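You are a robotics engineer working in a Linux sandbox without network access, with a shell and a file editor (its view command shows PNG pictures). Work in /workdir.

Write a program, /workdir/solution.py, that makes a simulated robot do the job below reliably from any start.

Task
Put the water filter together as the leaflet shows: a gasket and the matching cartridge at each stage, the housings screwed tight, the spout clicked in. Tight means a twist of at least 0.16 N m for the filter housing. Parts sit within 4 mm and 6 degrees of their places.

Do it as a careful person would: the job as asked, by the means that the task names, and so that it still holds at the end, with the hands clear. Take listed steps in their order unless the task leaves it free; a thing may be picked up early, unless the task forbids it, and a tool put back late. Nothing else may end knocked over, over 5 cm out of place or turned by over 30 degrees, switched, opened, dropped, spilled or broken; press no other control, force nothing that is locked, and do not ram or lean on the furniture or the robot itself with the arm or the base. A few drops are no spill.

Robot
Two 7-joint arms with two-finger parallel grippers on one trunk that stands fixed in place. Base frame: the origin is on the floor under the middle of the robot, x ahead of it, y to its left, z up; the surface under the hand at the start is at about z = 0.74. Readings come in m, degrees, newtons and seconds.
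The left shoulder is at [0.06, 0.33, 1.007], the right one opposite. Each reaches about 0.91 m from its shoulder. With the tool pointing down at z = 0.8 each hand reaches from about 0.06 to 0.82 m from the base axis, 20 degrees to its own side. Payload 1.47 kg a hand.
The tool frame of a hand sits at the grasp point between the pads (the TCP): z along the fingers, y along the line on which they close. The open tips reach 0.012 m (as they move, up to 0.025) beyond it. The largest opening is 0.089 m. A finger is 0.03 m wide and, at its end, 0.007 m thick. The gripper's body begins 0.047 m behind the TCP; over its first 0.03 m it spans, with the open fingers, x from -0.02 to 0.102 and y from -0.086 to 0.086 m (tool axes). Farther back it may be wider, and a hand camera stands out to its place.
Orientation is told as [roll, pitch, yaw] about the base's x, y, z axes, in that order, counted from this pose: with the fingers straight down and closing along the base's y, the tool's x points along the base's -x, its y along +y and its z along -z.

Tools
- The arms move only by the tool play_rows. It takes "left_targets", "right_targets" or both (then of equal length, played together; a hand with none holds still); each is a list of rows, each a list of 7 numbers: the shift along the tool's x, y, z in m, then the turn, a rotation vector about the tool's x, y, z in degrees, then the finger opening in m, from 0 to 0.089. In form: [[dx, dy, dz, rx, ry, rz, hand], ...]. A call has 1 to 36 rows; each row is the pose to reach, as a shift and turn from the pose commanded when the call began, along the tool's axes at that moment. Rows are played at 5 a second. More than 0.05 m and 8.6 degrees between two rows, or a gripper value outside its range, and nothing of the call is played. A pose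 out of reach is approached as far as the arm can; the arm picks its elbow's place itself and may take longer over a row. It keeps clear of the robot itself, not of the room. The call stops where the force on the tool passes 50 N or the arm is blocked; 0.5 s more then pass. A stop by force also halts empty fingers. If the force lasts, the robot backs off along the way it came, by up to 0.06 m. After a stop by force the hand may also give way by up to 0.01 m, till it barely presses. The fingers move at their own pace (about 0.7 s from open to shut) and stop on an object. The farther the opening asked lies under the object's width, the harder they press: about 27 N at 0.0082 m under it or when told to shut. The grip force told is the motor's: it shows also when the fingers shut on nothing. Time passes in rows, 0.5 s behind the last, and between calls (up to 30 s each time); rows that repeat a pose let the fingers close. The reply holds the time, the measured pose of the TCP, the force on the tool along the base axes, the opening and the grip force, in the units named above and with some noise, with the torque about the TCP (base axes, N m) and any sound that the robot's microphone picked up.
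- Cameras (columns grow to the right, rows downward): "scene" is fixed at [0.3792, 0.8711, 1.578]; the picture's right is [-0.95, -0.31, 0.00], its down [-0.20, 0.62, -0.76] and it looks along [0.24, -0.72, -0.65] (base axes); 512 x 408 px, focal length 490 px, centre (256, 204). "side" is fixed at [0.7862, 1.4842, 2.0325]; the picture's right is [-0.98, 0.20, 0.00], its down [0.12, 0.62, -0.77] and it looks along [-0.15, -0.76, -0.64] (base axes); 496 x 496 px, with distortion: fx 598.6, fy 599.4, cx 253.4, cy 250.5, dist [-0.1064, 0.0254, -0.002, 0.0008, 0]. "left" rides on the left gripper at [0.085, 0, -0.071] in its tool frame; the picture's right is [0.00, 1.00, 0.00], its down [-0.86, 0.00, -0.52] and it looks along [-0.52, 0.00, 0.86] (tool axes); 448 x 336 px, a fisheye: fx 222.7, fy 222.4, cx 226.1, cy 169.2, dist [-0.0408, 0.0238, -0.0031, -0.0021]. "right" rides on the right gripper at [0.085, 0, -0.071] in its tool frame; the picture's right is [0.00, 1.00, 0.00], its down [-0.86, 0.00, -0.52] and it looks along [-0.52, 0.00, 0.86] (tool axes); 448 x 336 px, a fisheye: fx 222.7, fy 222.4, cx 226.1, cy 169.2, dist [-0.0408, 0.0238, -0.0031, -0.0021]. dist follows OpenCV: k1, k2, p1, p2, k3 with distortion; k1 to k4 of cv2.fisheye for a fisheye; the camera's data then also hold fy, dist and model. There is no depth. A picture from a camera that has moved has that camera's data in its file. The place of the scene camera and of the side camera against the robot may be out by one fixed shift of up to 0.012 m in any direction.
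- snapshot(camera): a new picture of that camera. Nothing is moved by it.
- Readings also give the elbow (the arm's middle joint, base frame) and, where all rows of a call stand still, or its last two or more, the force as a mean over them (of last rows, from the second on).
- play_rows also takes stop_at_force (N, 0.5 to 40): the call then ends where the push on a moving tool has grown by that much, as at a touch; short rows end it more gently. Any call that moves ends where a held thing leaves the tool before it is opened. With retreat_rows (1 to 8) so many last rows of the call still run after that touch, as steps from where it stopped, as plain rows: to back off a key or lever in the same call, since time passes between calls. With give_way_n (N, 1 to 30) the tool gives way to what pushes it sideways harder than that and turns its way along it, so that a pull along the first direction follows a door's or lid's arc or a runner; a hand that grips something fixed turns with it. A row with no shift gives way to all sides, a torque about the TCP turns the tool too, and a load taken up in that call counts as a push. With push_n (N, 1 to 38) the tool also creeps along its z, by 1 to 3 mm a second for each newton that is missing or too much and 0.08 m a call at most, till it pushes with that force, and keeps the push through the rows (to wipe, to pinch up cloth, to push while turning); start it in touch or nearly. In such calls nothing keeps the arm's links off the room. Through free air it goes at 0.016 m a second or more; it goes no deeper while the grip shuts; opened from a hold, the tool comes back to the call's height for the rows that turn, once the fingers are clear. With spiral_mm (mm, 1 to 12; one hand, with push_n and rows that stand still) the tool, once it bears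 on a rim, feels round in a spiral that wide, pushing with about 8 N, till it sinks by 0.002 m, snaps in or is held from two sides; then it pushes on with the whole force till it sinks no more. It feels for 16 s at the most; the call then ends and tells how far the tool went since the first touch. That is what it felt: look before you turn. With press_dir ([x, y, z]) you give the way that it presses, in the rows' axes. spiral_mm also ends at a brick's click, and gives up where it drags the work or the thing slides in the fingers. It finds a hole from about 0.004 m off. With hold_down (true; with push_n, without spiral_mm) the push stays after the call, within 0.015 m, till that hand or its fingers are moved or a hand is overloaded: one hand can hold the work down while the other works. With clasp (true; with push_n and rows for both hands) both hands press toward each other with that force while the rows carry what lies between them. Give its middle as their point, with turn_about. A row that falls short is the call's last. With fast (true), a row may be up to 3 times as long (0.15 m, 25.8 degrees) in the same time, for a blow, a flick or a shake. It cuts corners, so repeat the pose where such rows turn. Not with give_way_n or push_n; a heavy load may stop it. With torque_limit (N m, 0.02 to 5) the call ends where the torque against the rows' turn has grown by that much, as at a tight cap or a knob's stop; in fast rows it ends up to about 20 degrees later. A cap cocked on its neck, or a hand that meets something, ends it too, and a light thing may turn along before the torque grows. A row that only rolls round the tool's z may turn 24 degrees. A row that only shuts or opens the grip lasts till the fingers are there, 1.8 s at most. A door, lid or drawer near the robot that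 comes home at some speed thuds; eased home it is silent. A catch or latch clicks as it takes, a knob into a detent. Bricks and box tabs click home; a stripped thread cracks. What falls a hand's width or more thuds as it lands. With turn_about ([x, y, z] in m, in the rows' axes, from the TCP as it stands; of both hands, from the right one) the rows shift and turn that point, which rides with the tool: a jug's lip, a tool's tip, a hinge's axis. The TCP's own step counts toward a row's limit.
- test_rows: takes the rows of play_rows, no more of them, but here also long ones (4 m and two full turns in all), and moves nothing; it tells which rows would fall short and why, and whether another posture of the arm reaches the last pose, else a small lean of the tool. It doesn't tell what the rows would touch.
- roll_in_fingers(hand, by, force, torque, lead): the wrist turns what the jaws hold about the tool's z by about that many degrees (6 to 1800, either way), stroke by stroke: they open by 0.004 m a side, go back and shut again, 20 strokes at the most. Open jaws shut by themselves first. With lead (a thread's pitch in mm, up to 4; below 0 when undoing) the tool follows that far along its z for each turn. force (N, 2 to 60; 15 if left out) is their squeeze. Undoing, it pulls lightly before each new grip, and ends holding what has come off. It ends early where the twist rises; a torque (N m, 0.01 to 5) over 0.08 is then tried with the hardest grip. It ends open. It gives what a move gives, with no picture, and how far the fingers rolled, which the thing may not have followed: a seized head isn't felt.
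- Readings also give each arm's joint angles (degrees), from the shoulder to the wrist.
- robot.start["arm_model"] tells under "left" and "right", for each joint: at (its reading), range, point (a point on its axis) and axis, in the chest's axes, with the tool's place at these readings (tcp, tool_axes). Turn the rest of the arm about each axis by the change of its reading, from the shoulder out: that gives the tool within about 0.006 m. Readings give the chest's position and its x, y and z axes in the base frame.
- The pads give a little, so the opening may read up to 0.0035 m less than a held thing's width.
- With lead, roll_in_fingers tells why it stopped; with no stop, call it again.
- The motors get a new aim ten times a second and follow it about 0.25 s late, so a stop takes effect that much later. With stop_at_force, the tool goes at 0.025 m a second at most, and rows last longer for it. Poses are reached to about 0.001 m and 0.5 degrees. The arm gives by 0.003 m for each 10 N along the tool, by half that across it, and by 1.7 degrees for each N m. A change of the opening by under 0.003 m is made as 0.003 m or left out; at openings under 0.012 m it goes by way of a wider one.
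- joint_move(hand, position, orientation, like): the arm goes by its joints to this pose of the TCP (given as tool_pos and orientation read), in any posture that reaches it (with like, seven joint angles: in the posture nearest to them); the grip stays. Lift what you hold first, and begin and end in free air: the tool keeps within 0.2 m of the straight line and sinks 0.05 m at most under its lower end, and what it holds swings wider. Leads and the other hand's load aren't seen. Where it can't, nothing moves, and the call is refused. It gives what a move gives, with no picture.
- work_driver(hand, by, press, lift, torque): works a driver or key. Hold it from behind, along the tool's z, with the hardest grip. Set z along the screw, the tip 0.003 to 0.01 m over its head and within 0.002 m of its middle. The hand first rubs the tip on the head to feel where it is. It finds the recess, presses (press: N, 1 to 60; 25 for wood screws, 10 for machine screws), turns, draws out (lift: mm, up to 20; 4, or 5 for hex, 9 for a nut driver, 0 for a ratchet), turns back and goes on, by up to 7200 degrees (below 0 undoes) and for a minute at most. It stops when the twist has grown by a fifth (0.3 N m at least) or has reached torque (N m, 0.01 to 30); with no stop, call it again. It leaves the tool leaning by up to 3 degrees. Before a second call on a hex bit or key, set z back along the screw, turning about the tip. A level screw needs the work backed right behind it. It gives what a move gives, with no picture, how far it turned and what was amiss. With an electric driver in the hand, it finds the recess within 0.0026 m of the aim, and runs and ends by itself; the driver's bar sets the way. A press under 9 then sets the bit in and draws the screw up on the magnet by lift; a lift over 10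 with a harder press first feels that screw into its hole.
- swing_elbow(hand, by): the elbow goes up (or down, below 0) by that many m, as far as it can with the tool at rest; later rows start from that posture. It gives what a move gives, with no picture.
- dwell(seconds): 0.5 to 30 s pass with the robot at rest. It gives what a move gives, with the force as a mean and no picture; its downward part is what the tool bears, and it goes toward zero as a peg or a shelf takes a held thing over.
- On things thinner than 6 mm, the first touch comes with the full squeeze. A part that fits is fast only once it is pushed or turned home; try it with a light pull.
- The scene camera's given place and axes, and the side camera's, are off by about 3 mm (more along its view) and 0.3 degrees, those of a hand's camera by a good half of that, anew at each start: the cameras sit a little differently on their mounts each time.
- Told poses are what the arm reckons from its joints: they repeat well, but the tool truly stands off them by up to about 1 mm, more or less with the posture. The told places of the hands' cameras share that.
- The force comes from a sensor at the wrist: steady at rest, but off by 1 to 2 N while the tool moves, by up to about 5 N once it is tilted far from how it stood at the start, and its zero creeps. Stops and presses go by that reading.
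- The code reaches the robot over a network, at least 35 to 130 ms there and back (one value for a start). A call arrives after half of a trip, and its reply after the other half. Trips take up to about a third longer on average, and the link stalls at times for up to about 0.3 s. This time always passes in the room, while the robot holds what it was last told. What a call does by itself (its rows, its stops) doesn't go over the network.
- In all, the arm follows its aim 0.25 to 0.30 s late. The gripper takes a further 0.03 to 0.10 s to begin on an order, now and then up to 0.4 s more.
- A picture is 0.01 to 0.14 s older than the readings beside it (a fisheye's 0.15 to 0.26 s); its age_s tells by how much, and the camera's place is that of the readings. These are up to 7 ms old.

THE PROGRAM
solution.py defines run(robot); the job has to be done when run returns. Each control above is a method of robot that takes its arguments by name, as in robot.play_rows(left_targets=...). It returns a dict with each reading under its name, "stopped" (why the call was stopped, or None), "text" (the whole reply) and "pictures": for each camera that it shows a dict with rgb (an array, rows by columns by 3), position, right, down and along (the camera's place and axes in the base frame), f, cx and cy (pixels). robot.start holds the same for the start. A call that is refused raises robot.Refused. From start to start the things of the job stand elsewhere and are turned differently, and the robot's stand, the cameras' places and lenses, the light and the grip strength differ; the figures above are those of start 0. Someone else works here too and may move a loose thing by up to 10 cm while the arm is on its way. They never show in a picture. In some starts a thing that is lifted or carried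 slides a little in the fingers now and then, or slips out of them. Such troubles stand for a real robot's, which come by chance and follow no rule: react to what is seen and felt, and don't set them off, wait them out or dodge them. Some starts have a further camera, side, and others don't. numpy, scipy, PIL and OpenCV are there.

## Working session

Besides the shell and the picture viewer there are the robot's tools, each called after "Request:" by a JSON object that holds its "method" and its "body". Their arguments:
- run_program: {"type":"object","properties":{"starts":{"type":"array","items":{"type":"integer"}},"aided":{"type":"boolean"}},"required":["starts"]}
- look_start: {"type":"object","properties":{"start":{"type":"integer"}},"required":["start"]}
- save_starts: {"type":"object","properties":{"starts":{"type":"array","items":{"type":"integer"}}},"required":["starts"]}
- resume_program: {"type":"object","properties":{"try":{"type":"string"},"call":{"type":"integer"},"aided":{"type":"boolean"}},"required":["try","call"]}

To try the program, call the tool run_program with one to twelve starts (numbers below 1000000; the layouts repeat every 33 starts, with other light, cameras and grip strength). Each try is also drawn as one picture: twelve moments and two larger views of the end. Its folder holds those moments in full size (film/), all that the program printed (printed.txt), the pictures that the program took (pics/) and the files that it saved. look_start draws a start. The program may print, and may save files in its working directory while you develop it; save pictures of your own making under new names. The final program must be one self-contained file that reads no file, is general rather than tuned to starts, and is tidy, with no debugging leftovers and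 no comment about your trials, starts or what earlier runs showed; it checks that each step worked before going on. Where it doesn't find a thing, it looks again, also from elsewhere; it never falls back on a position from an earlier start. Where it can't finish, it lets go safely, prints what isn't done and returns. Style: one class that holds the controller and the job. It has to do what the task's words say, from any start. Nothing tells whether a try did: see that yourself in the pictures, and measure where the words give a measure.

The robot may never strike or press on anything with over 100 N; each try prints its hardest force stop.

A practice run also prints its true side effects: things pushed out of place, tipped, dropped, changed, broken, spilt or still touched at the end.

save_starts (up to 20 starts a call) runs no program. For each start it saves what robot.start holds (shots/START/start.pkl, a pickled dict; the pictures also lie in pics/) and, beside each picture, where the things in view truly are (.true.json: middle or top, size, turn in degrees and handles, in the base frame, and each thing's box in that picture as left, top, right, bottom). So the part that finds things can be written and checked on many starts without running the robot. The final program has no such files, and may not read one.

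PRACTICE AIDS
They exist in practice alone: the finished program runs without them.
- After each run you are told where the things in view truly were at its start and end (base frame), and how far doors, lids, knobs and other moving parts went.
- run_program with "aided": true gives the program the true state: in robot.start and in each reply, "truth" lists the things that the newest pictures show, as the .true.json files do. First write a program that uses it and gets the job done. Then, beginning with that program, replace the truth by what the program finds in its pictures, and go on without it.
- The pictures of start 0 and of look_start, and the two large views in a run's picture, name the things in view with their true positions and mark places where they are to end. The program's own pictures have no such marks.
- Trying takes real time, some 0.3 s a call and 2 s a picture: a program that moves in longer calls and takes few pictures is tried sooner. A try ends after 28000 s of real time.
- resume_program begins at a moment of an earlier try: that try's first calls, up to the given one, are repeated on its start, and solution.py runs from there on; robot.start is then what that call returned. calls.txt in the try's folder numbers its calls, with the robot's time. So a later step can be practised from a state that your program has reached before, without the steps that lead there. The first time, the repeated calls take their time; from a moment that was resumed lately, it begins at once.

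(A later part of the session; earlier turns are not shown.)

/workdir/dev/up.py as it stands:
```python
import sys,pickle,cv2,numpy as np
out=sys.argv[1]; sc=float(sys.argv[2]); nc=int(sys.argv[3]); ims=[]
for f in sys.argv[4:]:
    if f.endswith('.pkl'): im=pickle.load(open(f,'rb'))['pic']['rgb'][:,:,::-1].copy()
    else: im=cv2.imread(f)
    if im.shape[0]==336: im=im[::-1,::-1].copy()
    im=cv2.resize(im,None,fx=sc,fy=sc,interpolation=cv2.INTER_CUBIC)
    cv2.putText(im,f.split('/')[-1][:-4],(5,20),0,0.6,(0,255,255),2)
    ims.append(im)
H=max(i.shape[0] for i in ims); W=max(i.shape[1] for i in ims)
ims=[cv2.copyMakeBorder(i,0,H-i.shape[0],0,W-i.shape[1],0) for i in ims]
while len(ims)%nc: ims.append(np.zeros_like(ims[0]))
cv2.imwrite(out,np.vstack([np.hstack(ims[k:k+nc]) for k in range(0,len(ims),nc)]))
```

View /workdir/view/v1.png

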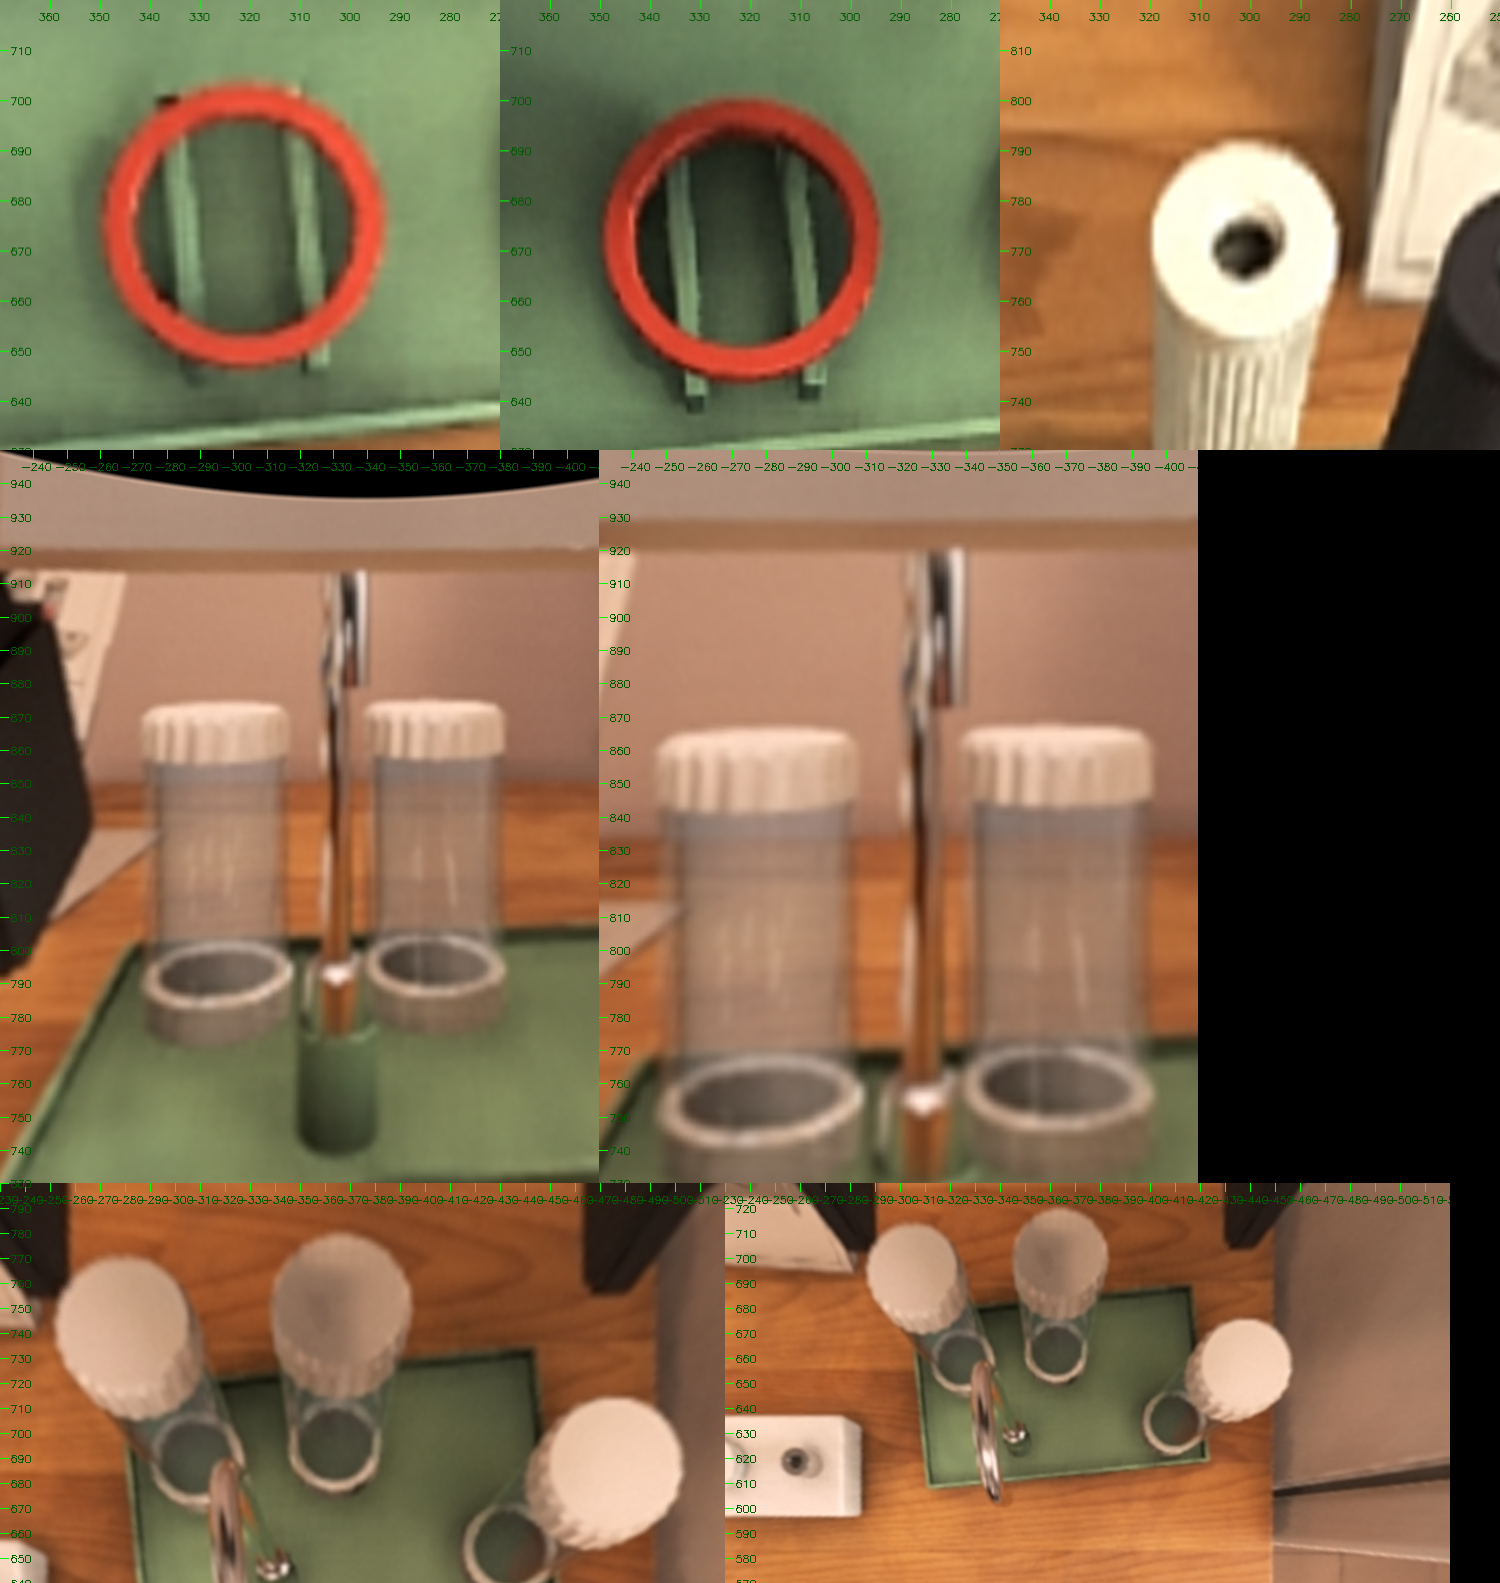

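```bash
cd /workdir; cat > dev/lib0.py <<'E'
import numpy as np, cv2, pickle
from scipy.spatial.transform import Rotation as Rot
R0=np.diag([-1.,1.,-1.])
def rpy2R(o): return Rot.from_euler('xyz',o,degrees=True).as_matrix()@R0
def R2rpy(R): return Rot.from_matrix(R@R0).as_euler('xyz',degrees=True)
def yawR(y,p=0): return rpy2R([0,p,y])
class Ctl:
    def __init__(s,robot):
        s.r=robot; s.last=robot.start; s.grip={h:min(0.089,robot.start[h+'_finger_gap']+0.0002) for h in('left','right')}; s.n=0; s.log=[]
        s.cmd={h:s.pose(h) for h in ('left','right')}
    def pose(s,h): return np.array(s.last[h+'_tool_pos']),rpy2R(s.last[h+'_orientation'])
    def take(s,r,tag=''):
        s.last={**s.last,**r}
        return r
    def sync(s,h): s.cmd[h]=s.pose(h)
    def show(s,h,tag=''):
        r=s.last
        extra=[l for l in r['text'].split('\n') if not l.startswith(('left','right','chest','time_s'))]
        print(tag,h[0],'t',r['time_s'],'p',r[h+'_tool_pos'],r[h+'_orientation'],'F',r[h+'_wrist_force'],'T',r[h+'_ft_torque'],'gap',r[h+'_finger_gap'],r[h+'_finger_force'],'stop',r['stopped'],extra or '')
    def move(s,h,p=None,R=None,grip=None,step=0.04,astep=8,hold=0,**kw):
        if R is None: R=s.cmd[h][1]
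        if p is None: p=s.cmd[h][0]
        if grip is not None: s.grip[h]=grip
        while True:
            p0,Ra=s.cmd[h]
            d=Ra.T@(np.array(p)-p0); rv=Rot.from_matrix(Ra.T@R).as_rotvec(degrees=True)
            n=int(max(1,np.ceil(np.linalg.norm(d)/step),np.ceil(np.linalg.norm(rv)/astep)))
            rows=[[*(d*k/n),*(rv*k/n),s.grip[h]] for k in range(1,n+1)]
            rows=[[float(x) for x in r] for r in rows+[rows[-1]]*hold]
            use=rows[:36]
            r=s.take(s.r.play_rows(**{h+'_targets':use},**kw))
            s.cmd[h]=(p0+Ra@np.array(use[-1][:3]),Ra@Rot.from_rotvec(use[-1][3:6],degrees=True).as_matrix())
            if r['stopped'] or 'push_n' in kw or 'give_way_n' in kw: s.sync(h)
            if len(rows)<=36 or r['stopped']: return r
    def fine(s,h,p,R=None,tol=0.0002,n=3):
        p=np.array(p,float)
        if R is None: R=s.cmd[h][1]
        s.move(h,p,R,hold=1)
        for _ in range(n):
            pm,Rm=s.pose(h)
            if np.linalg.norm(pm-p)<tol and Rot.from_matrix(Rm.T@R).magnitude()<0.003: break
            s.move(h,s.cmd[h][0]+p-pm,R@Rm.T@s.cmd[h][1],hold=1)
        s.cmd[h]=(p,R)
    def rel(s,h,d,**kw): return s.move(h,s.cmd[h][0]+np.array(d),**kw)
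    def snap(s,cam,name):
        r=s.r.snapshot(camera=cam); p=r['pictures'][cam]
        pickle.dump({'pic':p,'state':{k:v for k,v in s.last.items() if k not in('pictures','arm_model')},'truth':r.get('truth')},open(name+'.pkl','wb'))
        s.truth=r.get('truth')
        return p
    def tr(s,name): 
        return [(t['centre'],t['yaw'],t['tilt'],t['size']) for t in s.truth if name in t['name']]
E
cat > dev/exp2.py <<'E'
def run(robot):
    c=Ctl(robot); h='left'
    c.move(h,[0.54,0.25,0.80],yawR(-5)); c.show(h,'moved')
    for i in range(2):
        c.take(robot.dwell(seconds=0.5)); c.show(h,'dwell')
    for g in (0.089,0.07,0.055,0.035,0.012,0.0):
        c.move(h,[0.54,0.25,0.775],yawR(-5),grip=g,hold=3); c.show(h,'up')
        c.snap(h,'f%d'%(g*1000))
        c.move(h,[0.54,0.25,0.745],stop_at_force=3,step=0.002); c.show(h,'touch')
    c.move(h,[0.54,0.25,0.85],grip=0.066)
    c.fine(h,[0.675,0.322,0.80],yawR(0)); c.show(h,'above')
    c.snap(h,'g0'); print(c.tr('gasket'))
    c.fine(h,[0.675,0.322,0.773]); c.show(h,'down')
    c.snap(h,'g1')
    for g in (0.058,0.055,0.052,0.049):
        c.move(h,grip=g,hold=3); c.show(h,'grip %g'%g); c.snap(h,'gg%d'%(g*1000)); print(c.tr('gasket'))
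    c.rel(h,[0,0,0.07]); c.show(h,'lift'); c.snap(h,'g2'); print(c.tr('gasket'))
    c.fine(h,[0.645,0.106,0.83]); c.show(h,'over'); c.snap(h,'g3'); print(c.tr('gasket'))
    c.fine(h,[0.645,0.106,0.812]); c.show(h,'over'); c.snap(h,'g4'); print(c.tr('gasket'))
    c.move(h,[0.645,0.106,0.785],stop_at_force=3,step=0.002); c.show(h,'touch'); c.snap(h,'g5'); print(c.tr('gasket'))
    c.move(h,grip=0.066,hold=2); c.show(h,'open')
    c.rel(h,[0,0,0.04]); c.snap(h,'g6'); print(c.tr('gasket'))
E
cat dev/lib0.py dev/exp2.py > solution.py
```

```text
(no output)
```

Request:
{"method": "run_program", "body": {"starts": [0], "aided": true}}

```text
start 0: the program ran to its end; ended at 66 s after 57 calls; force stops 0; side effects: none; picture: runs/004_start0/film.png
truly, at the start (base frame, m): rubber gasket middle [0.667, 0.41, 0.755], turned -85.0 degrees; sediment cartridge middle [0.775, 0.302, 0.791], turned 160.0 degrees; rubber gasket middle [0.675, 0.322, 0.755], turned -85.0 degrees; carbon cartridge middle [0.767, 0.243, 0.791], turned -85.0 degrees; rubber gasket middle [0.684, 0.235, 0.755], turned -85.0 degrees; mineral cartridge middle [0.756, 0.437, 0.791], turned -18.0 degrees; filter housing middle [0.745, -0.277, 0.804], turned -84.0 degrees; filter housing middle [0.754, -0.364, 0.804], turned -84.0 degrees; filter housing middle [0.689, -0.474, 0.804], turned -34.0 degrees; gooseneck spout middle [0.64, -0.332, 0.837], turned -84.0 degrees; filter base middle [0.645, -0.012, 0.772], turned -90.0 degrees; parts tray middle [0.724, -0.367, 0.759], turned -84.0 degrees
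truly, at the end (base frame, m): rubber gasket middle [0.667, 0.41, 0.755], turned -85.0 degrees; sediment cartridge middle [0.775, 0.302, 0.791], turned 160.0 degrees; rubber gasket middle [0.675, 0.321, 0.755], turned -86.0 degrees; carbon cartridge middle [0.767, 0.243, 0.791], turned -85.0 degrees; rubber gasket middle [0.684, 0.235, 0.755], turned -85.0 degrees; mineral cartridge middle [0.756, 0.437, 0.791], turned -18.0 degrees; filter housing middle [0.745, -0.277, 0.804], turned -84.0 degrees; filter housing middle [0.754, -0.364, 0.804], turned -84.0 degrees; filter housing middle [0.689, -0.474, 0.804], turned -34.0 degrees; gooseneck spout middle [0.64, -0.332, 0.837], turned -84.0 degrees; filter base middle [0.645, -0.012, 0.772], turned -90.0 degrees; parts tray middle [0.717, 0.326, 0.746], turned -85.0 degrees; leaflet middle [0.949, 0.036, 0.873], turned -94.0 degrees; parts tray middle [0.724, -0.367, 0.759], turned -84.0 degrees
055, 0.055, 0.004]), ([0.684, 0.235, 0.755], -85.0, 0, [0.055, 0.055, 0.004])]
grip 0.052 l t 47.3 p [0.6744, 0.3224, 0.7722] [-0.2, 0.0, -0.2] F [0.0, 0.1, 0.3] T [-0.02, -0.01, 0.0] gap 0.0516 0.5 stop None 
[([0.667, 0.41, 0.755], -85.0, 0, [0.055, 0.055, 0.004]), ([0.675, 0.323, 0.755], -85.0, 0, [0.055, 0.055, 0.004]), ([0.684, 0.235, 0.755], -85.0, 0, [0.055, 0.055, 0.004])]
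grip 0.049 l t 49.1 p [0.6744, 0.3224, 0.7722] [-0.2, 0.0, -0.2] F [-0.3, 0.2, 0.3] T [-0.03, -0.03, 0.0] gap 0.0488 0.8 stop None 
[([0.667, 0.41, 0.755], -85.0, 0, [0.055, 0.055, 0.004]), ([0.675, 0.323, 0.755], -85.0, 0, [0.055, 0.055, 0.004]), ([0.684, 0.235, 0.755], -85.0, 0, [0.055, 0.055, 0.004])]
lift l t 50.4 p [0.674, 0.3222, 0.8418] [-0.2, 0.1, -0.2] F [-0.3, -0.2, -0.6] T [0.05, -0.03, 0.0] gap 0.0492 1.4 stop None 
[([0.667, 0.41, 0.755], -85.0, 0, [0.055, 0.055, 0.004]), ([0.675, 0.322, 0.82], -85.0, 0, [0.055, 0.055, 0.004]), ([0.684, 0.235, 0.755], -85.0, 0, [0.055, 0.055, 0.004])]
over l t 56.1 p [0.6447, 0.1055, 0.8305] [0.4, 0.1, 0.4] F [0.2, 0.0, -0.2] T [0.0, 0.03, 0.0] gap 0.0484 0.1 stop None 
[([0.667, 0.41, 0.755], -85.0, 0, [0.055, 0.055, 0.004]), ([0.675, 0.321, 0.755], -86.0, 0, [0.055, 0.055, 0.004]), ([0.684, 0.235, 0.755], -85.0, 0, [0.055, 0.055, 0.004])]
over l t 60.5 p [0.6452, 0.1061, 0.8121] [-0.2, 0.4, -0.1] F [0.0, -0.1, -0.1] T [0.02, 0.01, 0.0] gap 0.0484 0.1 stop None 
[([0.667, 0.41, 0.755], -85.0, 0, [0.055, 0.055, 0.004]), ([0.675, 0.321, 0.755], -86.0, 0, [0.055, 0.055, 0.004]), ([0.684, 0.235, 0.755], -85.0, 0, [0.055, 0.055, 0.004])]
touch l t 63.4 p [0.6459, 0.1055, 0.7963] [-0.2, 0.4, -0.1] F [-0.1, -0.2, 0.3] T [0.04, 0.0, 0.01] gap 0.0484 0.1 stop stopped in row 10 (left hand): the force on the tool changed by as much as was asked; the commanded pose now lies on the row's line, as far along as the tool got ["stopped in row 10 (left hand): the force on the tool changed by as much as was asked; the commanded pose now lies on the row's line, as far along as the tool got"]
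[([0.667, 0.41, 0.755], -85.0, 0, [0.055, 0.055, 0.004]), ([0.675, 0.321, 0.755], -86.0, 0, [0.055, 0.055, 0.004]), ([0.684, 0.235, 0.755], -85.0, 0, [0.055, 0.055, 0.004])]
open l t 65.0 p [0.6459, 0.1055, 0.7963] [-0.2, 0.4, -0.1] F [0.0, 0.0, 0.2] T [0.0, 0.0, 0.0] gap 0.0656 0.0 stop None 
[([0.667, 0.41, 0.755], -85.0, 0, [0.055, 0.055, 0.004]), ([0.675, 0.321, 0.755], -86.0, 0, [0.055, 0.055, 0.004]), ([0.684, 0.235, 0.755], -85.0, 0, [0.055, 0.055, 0.004])]
```

```bash
cd /workdir; d=$(ls -d runs/* | tail -1); cat $d/printed.txt; python3 dev/up.py view/v1.png 1.45 3 $d/g1.pkl $d/gg55.pkl $d/gg52.pkl $d/gg49.pkl $d/g2.pkl $d/g3.pkl $d/g4.pkl $d/g5.pkl $d/g6.pkl
```

```text
moved l t 3.5 p [0.5404, 0.2501, 0.8004] [0.0, 0.2, -4.8] F [0.3, 0.0, -0.1] T [0.0, 0.02, 0.0] gap 0.0888 0.0 stop None 
dwell l t 4.6 p [0.5399, 0.2498, 0.7999] [-0.1, 0.1, -4.9] F [0.2, 0.0, -0.1] T [0.0, 0.04, 0.01] gap 0.0888 0.1 stop None 
dwell l t 5.7 p [0.5399, 0.2498, 0.8] [-0.1, 0.1, -4.9] F [0.2, -0.1, 0.0] T [0.01, 0.03, 0.0] gap 0.0888 0.0 stop None 
up l t 7.2 p [0.5395, 0.2499, 0.7749] [-0.1, 0.1, -4.9] F [-0.4, -0.1, -0.1] T [0.02, -0.06, 0.0] gap 0.0888 0.0 stop None 
touch l t 10.9 p [0.5401, 0.25, 0.7524] [-0.1, 0.1, -4.9] F [-0.1, -0.3, 0.2] T [0.03, 0.01, 0.01] gap 0.0888 0.2 stop stopped in row 14 (left hand): the force on the tool changed by as much as was asked; the commanded pose now lies on the row's line, as far along as the tool got ["stopped in row 14 (left hand): the force on the tool changed by as much as was asked; the commanded pose now lies on the row's line, as far along as the tool got"]
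up l t 12.4 p [0.5394, 0.2503, 0.7749] [-0.1, 0.1, -4.9] F [0.0, 0.0, 0.0] T [0.0, 0.01, 0.0] gap 0.07 0.1 stop None 
touch l t 15.3 p [0.5398, 0.2501, 0.7589] [0.0, 0.1, -4.9] F [0.1, -0.5, 0.1] T [0.05, 0.02, 0.0] gap 0.07 0.1 stop stopped in row 11 (left hand): the force on the tool changed by as much as was asked; the commanded pose now lies on the row's line, as far along as the tool got ["stopped in row 11 (left hand): the force on the tool changed by as much as was asked; the commanded pose now lies on the row's line, as far along as the tool got"]
up l t 16.8 p [0.5399, 0.25, 0.775] [0.1, -0.3, -4.9] F [0.0, -0.1, -0.5] T [0.02, 0.01, 0.0] gap 0.0548 0.1 stop None 
touch l t 19.3 p [0.5398, 0.2499, 0.7621] [0.1, -0.3, -5.4] F [0.0, -0.1, 0.2] T [0.04, 0.0, 0.0] gap 0.0548 0.1 stop stopped in row 9 (left hand): the force on the tool changed by as much as was asked; the commanded pose now lies on the row's line, as far along as the tool got ["stopped in row 9 (left hand): the force on the tool changed by as much as was asked; the commanded pose now lies on the row's line, as far along as the tool got"]
up l t 20.8 p [0.5404, 0.2499, 0.7748] [-0.1, 0.1, -4.9] F [0.1, -0.1, -0.2] T [0.02, 0.01, 0.0] gap 0.0348 0.0 stop None 
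touch l t 23.1 p [0.5402, 0.2503, 0.7649] [0.0, 0.2, -4.9] F [-0.3, -0.3, 0.4] T [0.06, -0.02, 0.01] gap 0.0348 0.3 stop stopped in row 8 (left hand): the force on the tool changed by as much as was asked; the commanded pose now lies on the row's line, as far along as the tool got ["stopped in row 8 (left hand): the force on the tool changed by as much as was asked; the commanded pose now lies on the row's line, as far along as the tool got"]
up l t 24.6 p [0.54, 0.2493, 0.7743] [0.0, 0.1, -4.9] F [-0.2, -0.2, -0.7] T [0.02, -0.03, 0.0] gap 0.012 0.1 stop None 
touch l t 26.8 p [0.5401, 0.249, 0.7652] [0.0, 0.1, -4.9] F [0.1, -0.1, 0.6] T [0.02, 0.03, 0.0] gap 0.012 0.2 stop stopped in row 7 (left hand): the force on the tool changed by as much as was asked; the commanded pose now lies on the row's line, as far along as the tool got ["stopped in row 7 (left hand): the force on the tool changed by as much as was asked; the commanded pose now lies on the row's line, as far along as the tool got"]
up l t 28.3 p [0.5401, 0.2504, 0.7746] [0.2, -0.2, -4.9] F [0.0, -0.1, -0.4] T [0.02, 0.0, 0.0] gap 0.0 22.2 stop None 
touch l t 30.7 p [0.5403, 0.2506, 0.7644] [0.2, -0.2, -4.9] F [0.1, -0.1, 0.3] T [0.0, 0.03, 0.0] gap 0.0 22.2 stop stopped in row 8 (left hand): the force on the tool changed by as much as was asked; the commanded pose now lies on the row's line, as far along as the tool got ["stopped in row 8 (left hand): the force on the tool changed by as much as was asked; the commanded pose now lies on the row's line, as far along as the tool got"]
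above l t 37.1 p [0.675, 0.3218, 0.8001] [0.4, -0.3, -0.2] F [0.6, 0.1, -0.3] T [-0.02, 0.1, 0.0] gap 0.066 0.0 stop None 
[([0.667, 0.41, 0.755], -85.0, 0, [0.055, 0.055, 0.004]), ([0.675, 0.322, 0.755], -85.0, 0, [0.055, 0.055, 0.004]), ([0.684, 0.235, 0.755], -85.0, 0, [0.055, 0.055, 0.004])]
down l t 41.6 p [0.6744, 0.3223, 0.7721] [-0.3, 0.0, -0.2] F [-0.1, 0.1, -0.1] T [-0.01, -0.01, 0.0] gap 0.066 0.0 stop None 
grip 0.058 l t 43.4 p [0.6744, 0.3224, 0.772] [-0.2, 0.0, -0.2] F [0.2, -0.1, 0.0] T [0.02, 0.03, 0.0] gap 0.058 0.0 stop None 
[([0.667, 0.41, 0.755], -85.0, 0, [0.055, 0.055, 0.004]), ([0.675, 0.322, 0.755], -85.0, 0, [0.055, 0.055, 0.004]), ([0.684, 0.235, 0.755], -85.0, 0, [0.055, 0.055, 0.004])]
grip 0.055 l t 45.1 p [0.6744, 0.3224, 0.7721] [-0.2, 0.0, -0.2] F [-0.1, 0.1, 0.1] T [-0.02, -0.01, 0.0] gap 0.0556 0.9 stop None 
[([0.667, 0.41, 0.755], -85.0, 0, [0.055, 0.055, 0.004]), ([0.675, 0.323, 0.755], -85.0, 0, [0.055, 0.055, 0.004]), ([0.684, 0.235, 0.755], -85.0, 0, [0.055, 0.055, 0.004])]
grip 0.052 l t 47.3 p [0.6744, 0.3224, 0.7722] [-0.2, 0.0, -0.2] F [0.0, 0.1, 0.3] T [-0.02, -0.01, 0.0] gap 0.0516 0.5 stop None 
[([0.667, 0.41, 0.755], -85.0, 0, [0.055, 0.055, 0.004]), ([0.675, 0.323, 0.755], -85.0, 0, [0.055, 0.055, 0.004]), ([0.684, 0.235, 0.755], -85.0, 0, [0.055, 0.055, 0.004])]
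grip 0.049 l t 49.1 p [0.6744, 0.3224, 0.7722] [-0.2, 0.0, -0.2] F [-0.3, 0.2, 0.3] T [-0.03, -0.03, 0.0] gap 0.0488 0.8 stop None 
[([0.667, 0.41, 0.755], -85.0, 0, [0.055, 0.055, 0.004]), ([0.675, 0.323, 0.755], -85.0, 0, [0.055, 0.055, 0.004]), ([0.684, 0.235, 0.755], -85.0, 0, [0.055, 0.055, 0.004])]
lift l t 50.4 p [0.674, 0.3222, 0.8418] [-0.2, 0.1, -0.2] F [-0.3, -0.2, -0.6] T [0.05, -0.03, 0.0] gap 0.0492 1.4 stop None 
[([0.667, 0.41, 0.755], -85.0, 0, [0.055, 0.055, 0.004]), ([0.675, 0.322, 0.82], -85.0, 0, [0.055, 0.055, 0.004]), ([0.684, 0.235, 0.755], -85.0, 0, [0.055, 0.055, 0.004])]
over l t 56.1 p [0.6447, 0.1055, 0.8305] [0.4, 0.1, 0.4] F [0.2, 0.0, -0.2] T [0.0, 0.03, 0.0] gap 0.0484 0.1 stop None 
[([0.667, 0.41, 0.755], -85.0, 0, [0.055, 0.055, 0.004]), ([0.675, 0.321, 0.755], -86.0, 0, [0.055, 0.055, 0.004]), ([0.684, 0.235, 0.755], -85.0, 0, [0.055, 0.055, 0.004])]
over l t 60.5 p [0.6452, 0.1061, 0.8121] [-0.2, 0.4, -0.1] F [0.0, -0.1, -0.1] T [0.02, 0.01, 0.0] gap 0.0484 0.1 stop None 
[([0.667, 0.41, 0.755], -85.0, 0, [0.055, 0.055, 0.004]), ([0.675, 0.321, 0.755], -86.0, 0, [0.055, 0.055, 0.004]), ([0.684, 0.235, 0.755], -85.0, 0, [0.055, 0.055, 0.004])]
touch l t 63.4 p [0.6459, 0.1055, 0.7963] [-0.2, 0.4, -0.1] F [-0.1, -0.2, 0.3] T [0.04, 0.0, 0.01] gap 0.0484 0.1 stop stopped in row 10 (left hand): the force on the tool changed by as much as was asked; the commanded pose now lies on the row's line, as far along as the tool got ["stopped in row 10 (left hand): the force on the tool changed by as much as was asked; the commanded pose now lies on the row's line, as far along as the tool got"]
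[([0.667, 0.41, 0.755], -85.0, 0, [0.055, 0.055, 0.004]), ([0.675, 0.321, 0.755], -86.0, 0, [0.055, 0.055, 0.004]), ([0.684, 0.235, 0.755], -85.0, 0, [0.055, 0.055, 0.004])]
open l t 65.0 p [0.6459, 0.1055, 0.7963] [-0.2, 0.4, -0.1] F [0.0, 0.0, 0.2] T [0.0, 0.0, 0.0] gap 0.0656 0.0 stop None 
[([0.667, 0.41, 0.755], -85.0, 0, [0.055, 0.055, 0.004]), ([0.675, 0.321, 0.755], -86.0, 0, [0.055, 0.055, 0.004]), ([0.684, 0.235, 0.755], -85.0, 0, [0.055, 0.055, 0.004])]
```

View /workdir/view/v1.png

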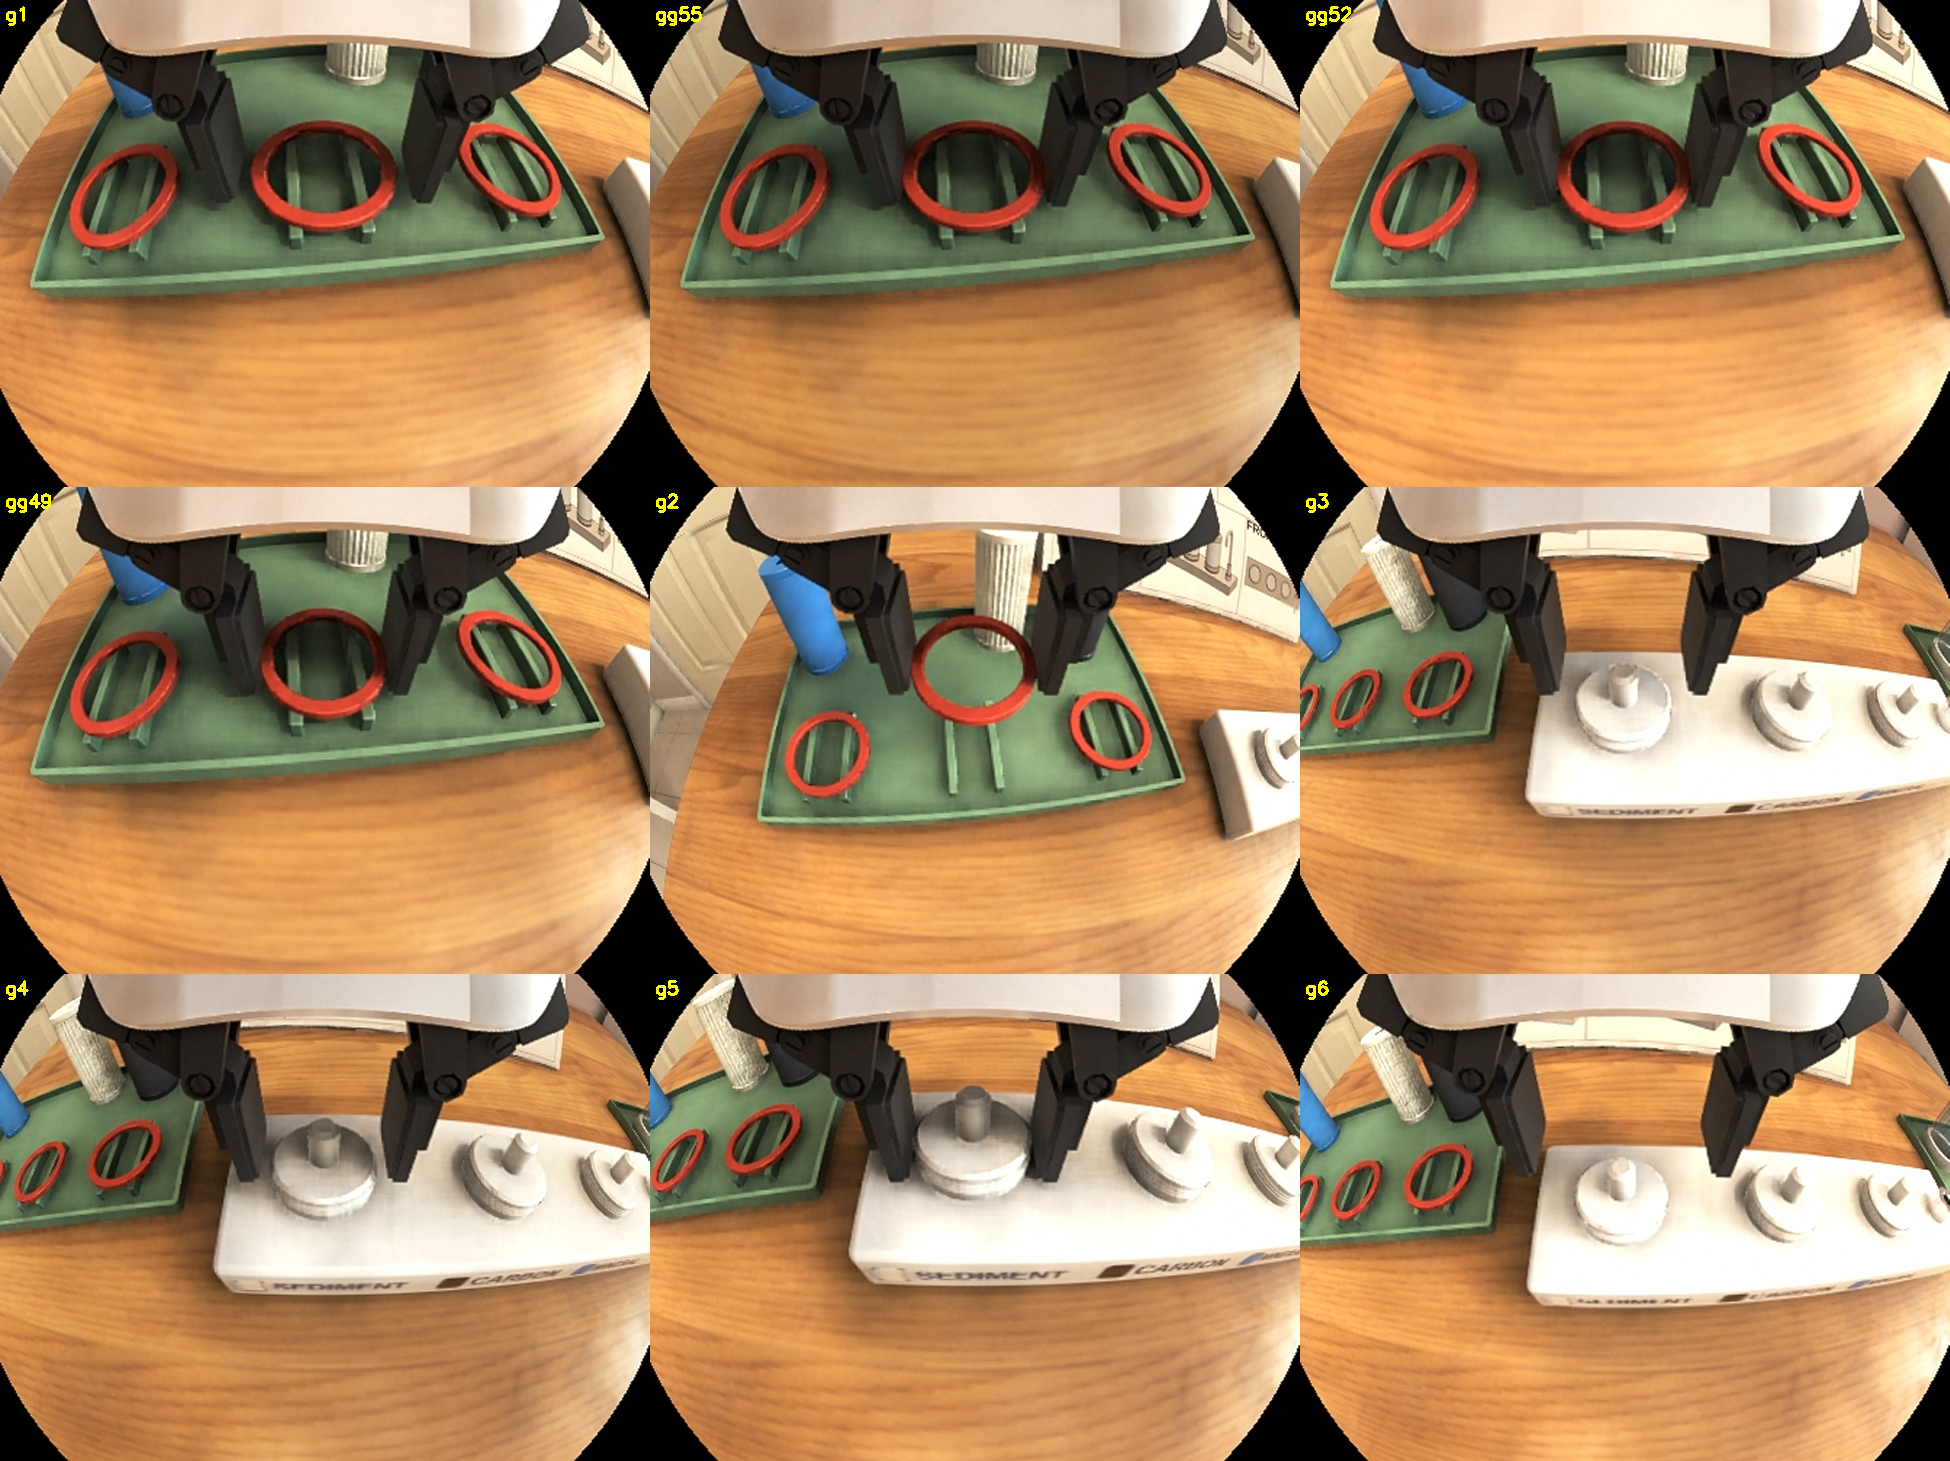

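```bash
cd /workdir; python3 - <<'E'
s=open('dev/lib0.py').read()
s=s.replace("R0=np.diag","import builtins\ndef print(*a):\n    with open('log.txt','a') as f: builtins.print(*a,file=f)\nR0=np.diag",1)
s=s.replace("'stop',r['stopped'],extra or '')","'stop',(r['stopped'] or '')[:90],[e for e in extra if e!=r['stopped']] or '')")
s=s.replace("return [(t['centre'],t['yaw'],t['tilt'],t['size']) for t in s.truth if name in t['name']]","return [(t['centre'],t['yaw'],t['tilt']) for t in (s.last.get('truth') or []) if name in t['name']]")
s=s.replace("s.truth=r.get('truth')","s.last['truth']=r.get('truth')")
open('dev/lib0.py','w').write(s)
E
cat > dev/exp3.py <<'E'
def run(robot):
    c=Ctl(robot); h='left'
    def near(): 
        p=c.pose(h)[0]; g=min(c.tr('gasket'),key=lambda t:np.linalg.norm(np.array(t[0])-p)); return np.round(np.array(g[0])-p,4),g[1:]
    c.move(h,[0.60,0.25,0.85],yawR(-5),grip=0.066); c.show(h,'moved')
    rng=np.random.default_rng(0)
    for i in range(14):
        d=rng.normal(size=3)*[0.01,0.002,0.0005,0.0005,0.0005,0.0002,0.0][i%7]
        c.rel(h,d,hold=1); p,R=c.pose(h); print('d',np.round(d*1000,1),'err',np.round((p-c.cmd[h][0])*1000,1),np.round(Rot.from_matrix(R@c.cmd[h][1].T).as_rotvec(degrees=True),2),c.last['left_joint angles'])
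    for (x,y),g in (((0.675,0.322),0.049),((0.667,0.41),0.043),((0.684,0.235),0.036)):
        c.move(h,[x,y,0.80],grip=0.066); c.move(h,[x,y,0.770]); c.move(h,grip=g,hold=3); c.show(h,'grip')
        c.snap(h,'g%d_0'%(g*1000)); print(near())
        c.rel(h,[0,0,0.012]); c.snap(h,'g%d_1'%(g*1000));print(near())
        for k in range(3):
            c.take(robot.dwell(seconds=2)); c.snap(h,'g%d_2'%(g*1000)); print(near(),c.last['left_finger_force'],c.last['left_finger_gap'])
        c.rel(h,[0,0,-0.012]); c.move(h,grip=0.066,hold=3); c.snap(h,'g%d_3'%(g*1000)); print('rel',near()); c.rel(h,[0,0,0.03])
    c.snap(h,'w0'); g=min(c.tr('gasket'),key=lambda t:abs(t[0][1]-0.322))[0]
    c.move(h,[g[0],g[1]+0.025,0.80],grip=0.02); c.move(h,[g[0],g[1]+0.025,0.777]); c.snap(h,'w1')
    c.move(h,grip=0.0,hold=3); c.show(h,'wall'); c.snap(h,'w2'); print(near())
    c.rel(h,[0,0,0.03]); c.snap(h,'w3'); print(near())
    for k in range(3):
        c.take(robot.dwell(seconds=2)); c.snap(h,'w4'); print(near(),c.last['left_finger_force'],c.last['left_finger_gap'])
E
cat dev/lib0.py dev/exp3.py > solution.py
```

```text
(no output)
```

Request:
{"method": "run_program", "body": {"starts": [0], "aided": true}}

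```text
start 0: the program ran to its end; ended at 87 s after 77 calls; force stops 0; side effects: none; picture: runs/005_start0/film.png
truly, at the start (base frame, m): rubber gasket middle [0.667, 0.41, 0.755], turned -85.0 degrees; sediment cartridge middle [0.775, 0.302, 0.791], turned 160.0 degrees; rubber gasket middle [0.675, 0.322, 0.755], turned -85.0 degrees; carbon cartridge middle [0.767, 0.243, 0.791], turned -85.0 degrees; rubber gasket middle [0.684, 0.235, 0.755], turned -85.0 degrees; mineral cartridge middle [0.756, 0.437, 0.791], turned -18.0 degrees; filter housing middle [0.745, -0.277, 0.804], turned -84.0 degrees; filter housing middle [0.754, -0.364, 0.804], turned -84.0 degrees; filter housing middle [0.689, -0.474, 0.804], turned -34.0 degrees; gooseneck spout middle [0.64, -0.332, 0.837], turned -84.0 degrees; filter base middle [0.645, -0.012, 0.772], turned -90.0 degrees; parts tray middle [0.724, -0.367, 0.759], turned -84.0 degrees
truly, at the end (base frame, m): rubber gasket middle [0.671, 0.411, 0.755], turned -85.0 degrees; sediment cartridge middle [0.778, 0.302, 0.791], turned 160.0 degrees; rubber gasket middle [0.676, 0.327, 0.755], turned -93.0 degrees; carbon cartridge middle [0.77, 0.243, 0.791], turned -85.0 degrees; rubber gasket middle [0.686, 0.236, 0.755], turned -85.0 degrees; mineral cartridge middle [0.759, 0.438, 0.791], turned -18.0 degrees; filter housing middle [0.745, -0.277, 0.804], turned -84.0 degrees; filter housing middle [0.754, -0.364, 0.804], turned -84.0 degrees; filter housing middle [0.689, -0.474, 0.804], turned -34.0 degrees; gooseneck spout middle [0.64, -0.332, 0.837], turned -84.0 degrees; parts tray middle [0.72, 0.327, 0.746], turned -85.0 degrees; filter base middle [0.645, -0.012, 0.772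], turned -90.0 degrees; leaflet middle [0.949, 0.036, 0.873], turned -94.0 degrees; parts tray middle [0.724, -0.367, 0.759], turned -84.0 degrees
```

```bash
cd /workdir; d=$(ls -d runs/* | tail -1); cat $d/log.txt; python3 dev/up.py view/v1.png 1.2 3 $d/g49_2.pkl $d/g43_2.pkl $d/g36_2.pkl $d/w1.pkl $d/w2.pkl $d/w4.pkl
```

```text
moved l t 3.3 p [0.5999, 0.2492, 0.8499] [0.0, -0.1, -5.0] F [-0.7, -0.6, -0.3] T [0.08, -0.07, 0.0] gap 0.066 0.0 stop  
d [ 1.3 -1.3  6.4] err [-0.3  0.1 -0.1] [ 0.  0. -0.] [29.7, 23.4, -23.5, 107.4, 11.6, 51.6, 175.7]
d [ 0.2 -1.1  0.7] err [0.  0.1 0.5] [ 0.  0. -0.] [29.8, 23.4, -23.5, 107.2, 11.6, 51.8, 175.8]
d [ 0.7  0.5 -0.4] err [ 0.2 -0.1 -0.3] [ 0.  0. -0.] [29.6, 23.6, -23.4, 107.0, 11.7, 51.7, 175.7]
d [-0.6 -0.3  0. ] err [-0.2 -0.1 -0.2] [ 0.  0. -0.] [29.7, 23.5, -23.5, 107.3, 11.6, 51.6, 175.8]
d [-1.2 -0.1 -0.6] err [-0.  -0.3  0. ] [ 0.  0. -0.] [29.8, 23.3, -23.5, 107.5, 11.6, 51.5, 175.8]
d [-0.1 -0.1 -0.1] err [ 0.2 -0.2  0.1] [ 0.  0. -0.] [29.8, 23.3, -23.5, 107.5, 11.6, 51.5, 175.8]
d [ 0.  0. -0.] err [ 0.2 -0.2  0.1] [ 0.  0. -0.] [29.8, 23.3, -23.5, 107.5, 11.6, 51.5, 175.8]
d [13.7 -6.7  3.5] err [ 0.2 -0.1 -0.3] [ 0.  0. -0.] [29.4, 25.7, -23.0, 103.4, 12.2, 53.3, 176.1]
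d [ 1.8  0.2 -1.5] err [0.2 0.1 0.3] [ 0.  0. -0.] [29.2, 26.1, -23.0, 103.1, 12.3, 53.3, 175.9]
d [-0.5 -0.2  0.1] err [-0.4  0.2 -0. ] [ 0.  0. -0.] [29.3, 25.9, -23.0, 103.3, 12.3, 53.3, 176.0]
d [-0.5 -0.1 -0.1] err [0.2 0.3 0. ] [ 0.  0. -0.] [29.3, 25.9, -23.0, 103.3, 12.3, 53.3, 176.0]
d [0.3 0.1 0.2] err [-0.1  0.2 -0.1] [ 0.  0. -0.] [29.3, 25.9, -23.0, 103.3, 12.3, 53.3, 176.0]
d [-0.1 -0.   0.2] err [ 0.1  0.3 -0.2] [ 0.  0. -0.] [29.3, 25.9, -23.0, 103.3, 12.3, 53.3, 176.0]
d [ 0. -0.  0.] err [ 0.1  0.3 -0.3] [ 0.  0. -0.] [29.3, 25.9, -23.0, 103.3, 12.3, 53.3, 176.0]
grip l t 22.9 p [0.675, 0.3217, 0.7701] [0.0, 0.0, -5.0] F [0.0, 0.0, 0.3] T [-0.01, 0.05, 0.01] gap 0.0492 0.6 stop  
(array([ 0.    ,  0.0003, -0.0151]), (-85.0, 0))
(array([ 0.0002,  0.0002, -0.0199]), (-85.0, 0))
(array([ 0.    ,  0.0001, -0.0268]), (-85.0, 0)) 0.0 0.0488
(array([ 0.    ,  0.0001, -0.0268]), (-85.0, 0)) 0.3 0.0488
(array([ 0.    ,  0.0001, -0.0268]), (-85.0, 0)) 0.0 0.0488
rel (array([ 0.0002, -0.0001, -0.025 ]), (-85.0, 0))
grip l t 40.9 p [0.6665, 0.4093, 0.77] [0.0, -0.1, -4.9] F [0.1, -0.1, 0.2] T [0.0, -0.01, 0.0] gap 0.0432 0.6 stop  
(array([ 0.0015,  0.0007, -0.015 ]), (-85.0, 0))
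(array([ 0.0018,  0.0002, -0.0193]), (-85.0, 0))
(array([ 0.0018,  0.0002, -0.0271]), (-85.0, 0)) 0.0 0.0428
(array([ 0.0018,  0.0002, -0.0271]), (-85.0, 0)) 0.0 0.0428
(array([ 0.0018,  0.0002, -0.0271]), (-85.0, 0)) 0.1 0.0428
rel (array([ 0.0017, -0.0006, -0.0257]), (-85.0, 0))
grip l t 59.6 p [0.6845, 0.2349, 0.7706] [-0.1, 0.0, -5.0] F [1.0, -0.1, 1.5] T [-0.03, 0.04, 0.0] gap 0.0368 1.5 stop  
(array([ 0.0025,  0.0001, -0.0156]), (-85.0, 0))
(array([ 0.0021,  0.0001, -0.0161]), (-85.0, 0))
(array([ 0.0021,  0.    , -0.017 ]), (-85.0, 0)) 1.5 0.0368
(array([ 0.0021,  0.    , -0.017 ]), (-85.0, 0)) 0.8 0.0368
(array([ 0.0021,  0.0001, -0.0169]), (-85.0, 0)) 1.2 0.0368
rel (array([ 0.002 , -0.0001, -0.0153]), (-85.0, 0))
wall l t 77.7 p [0.6779, 0.3479, 0.7781] [0.0, 0.0, -5.1] F [0.0, -0.8, 2.0] T [-0.03, 0.01, -0.01] gap 0.0 20.8 stop  
(array([-0.0009, -0.0129, -0.0111]), (-94.0, 51))
(array([-0.0019, -0.021 , -0.0523]), (-93.0, 0))
(array([-0.0018, -0.0209, -0.0521]), (-93.0, 0)) 20.9 0.0
(array([-0.0018, -0.0209, -0.0521]), (-93.0, 0)) 21.4 0.0
(array([-0.0018, -0.0209, -0.0521]), (-93.0, 0)) 21.2 0.0
```

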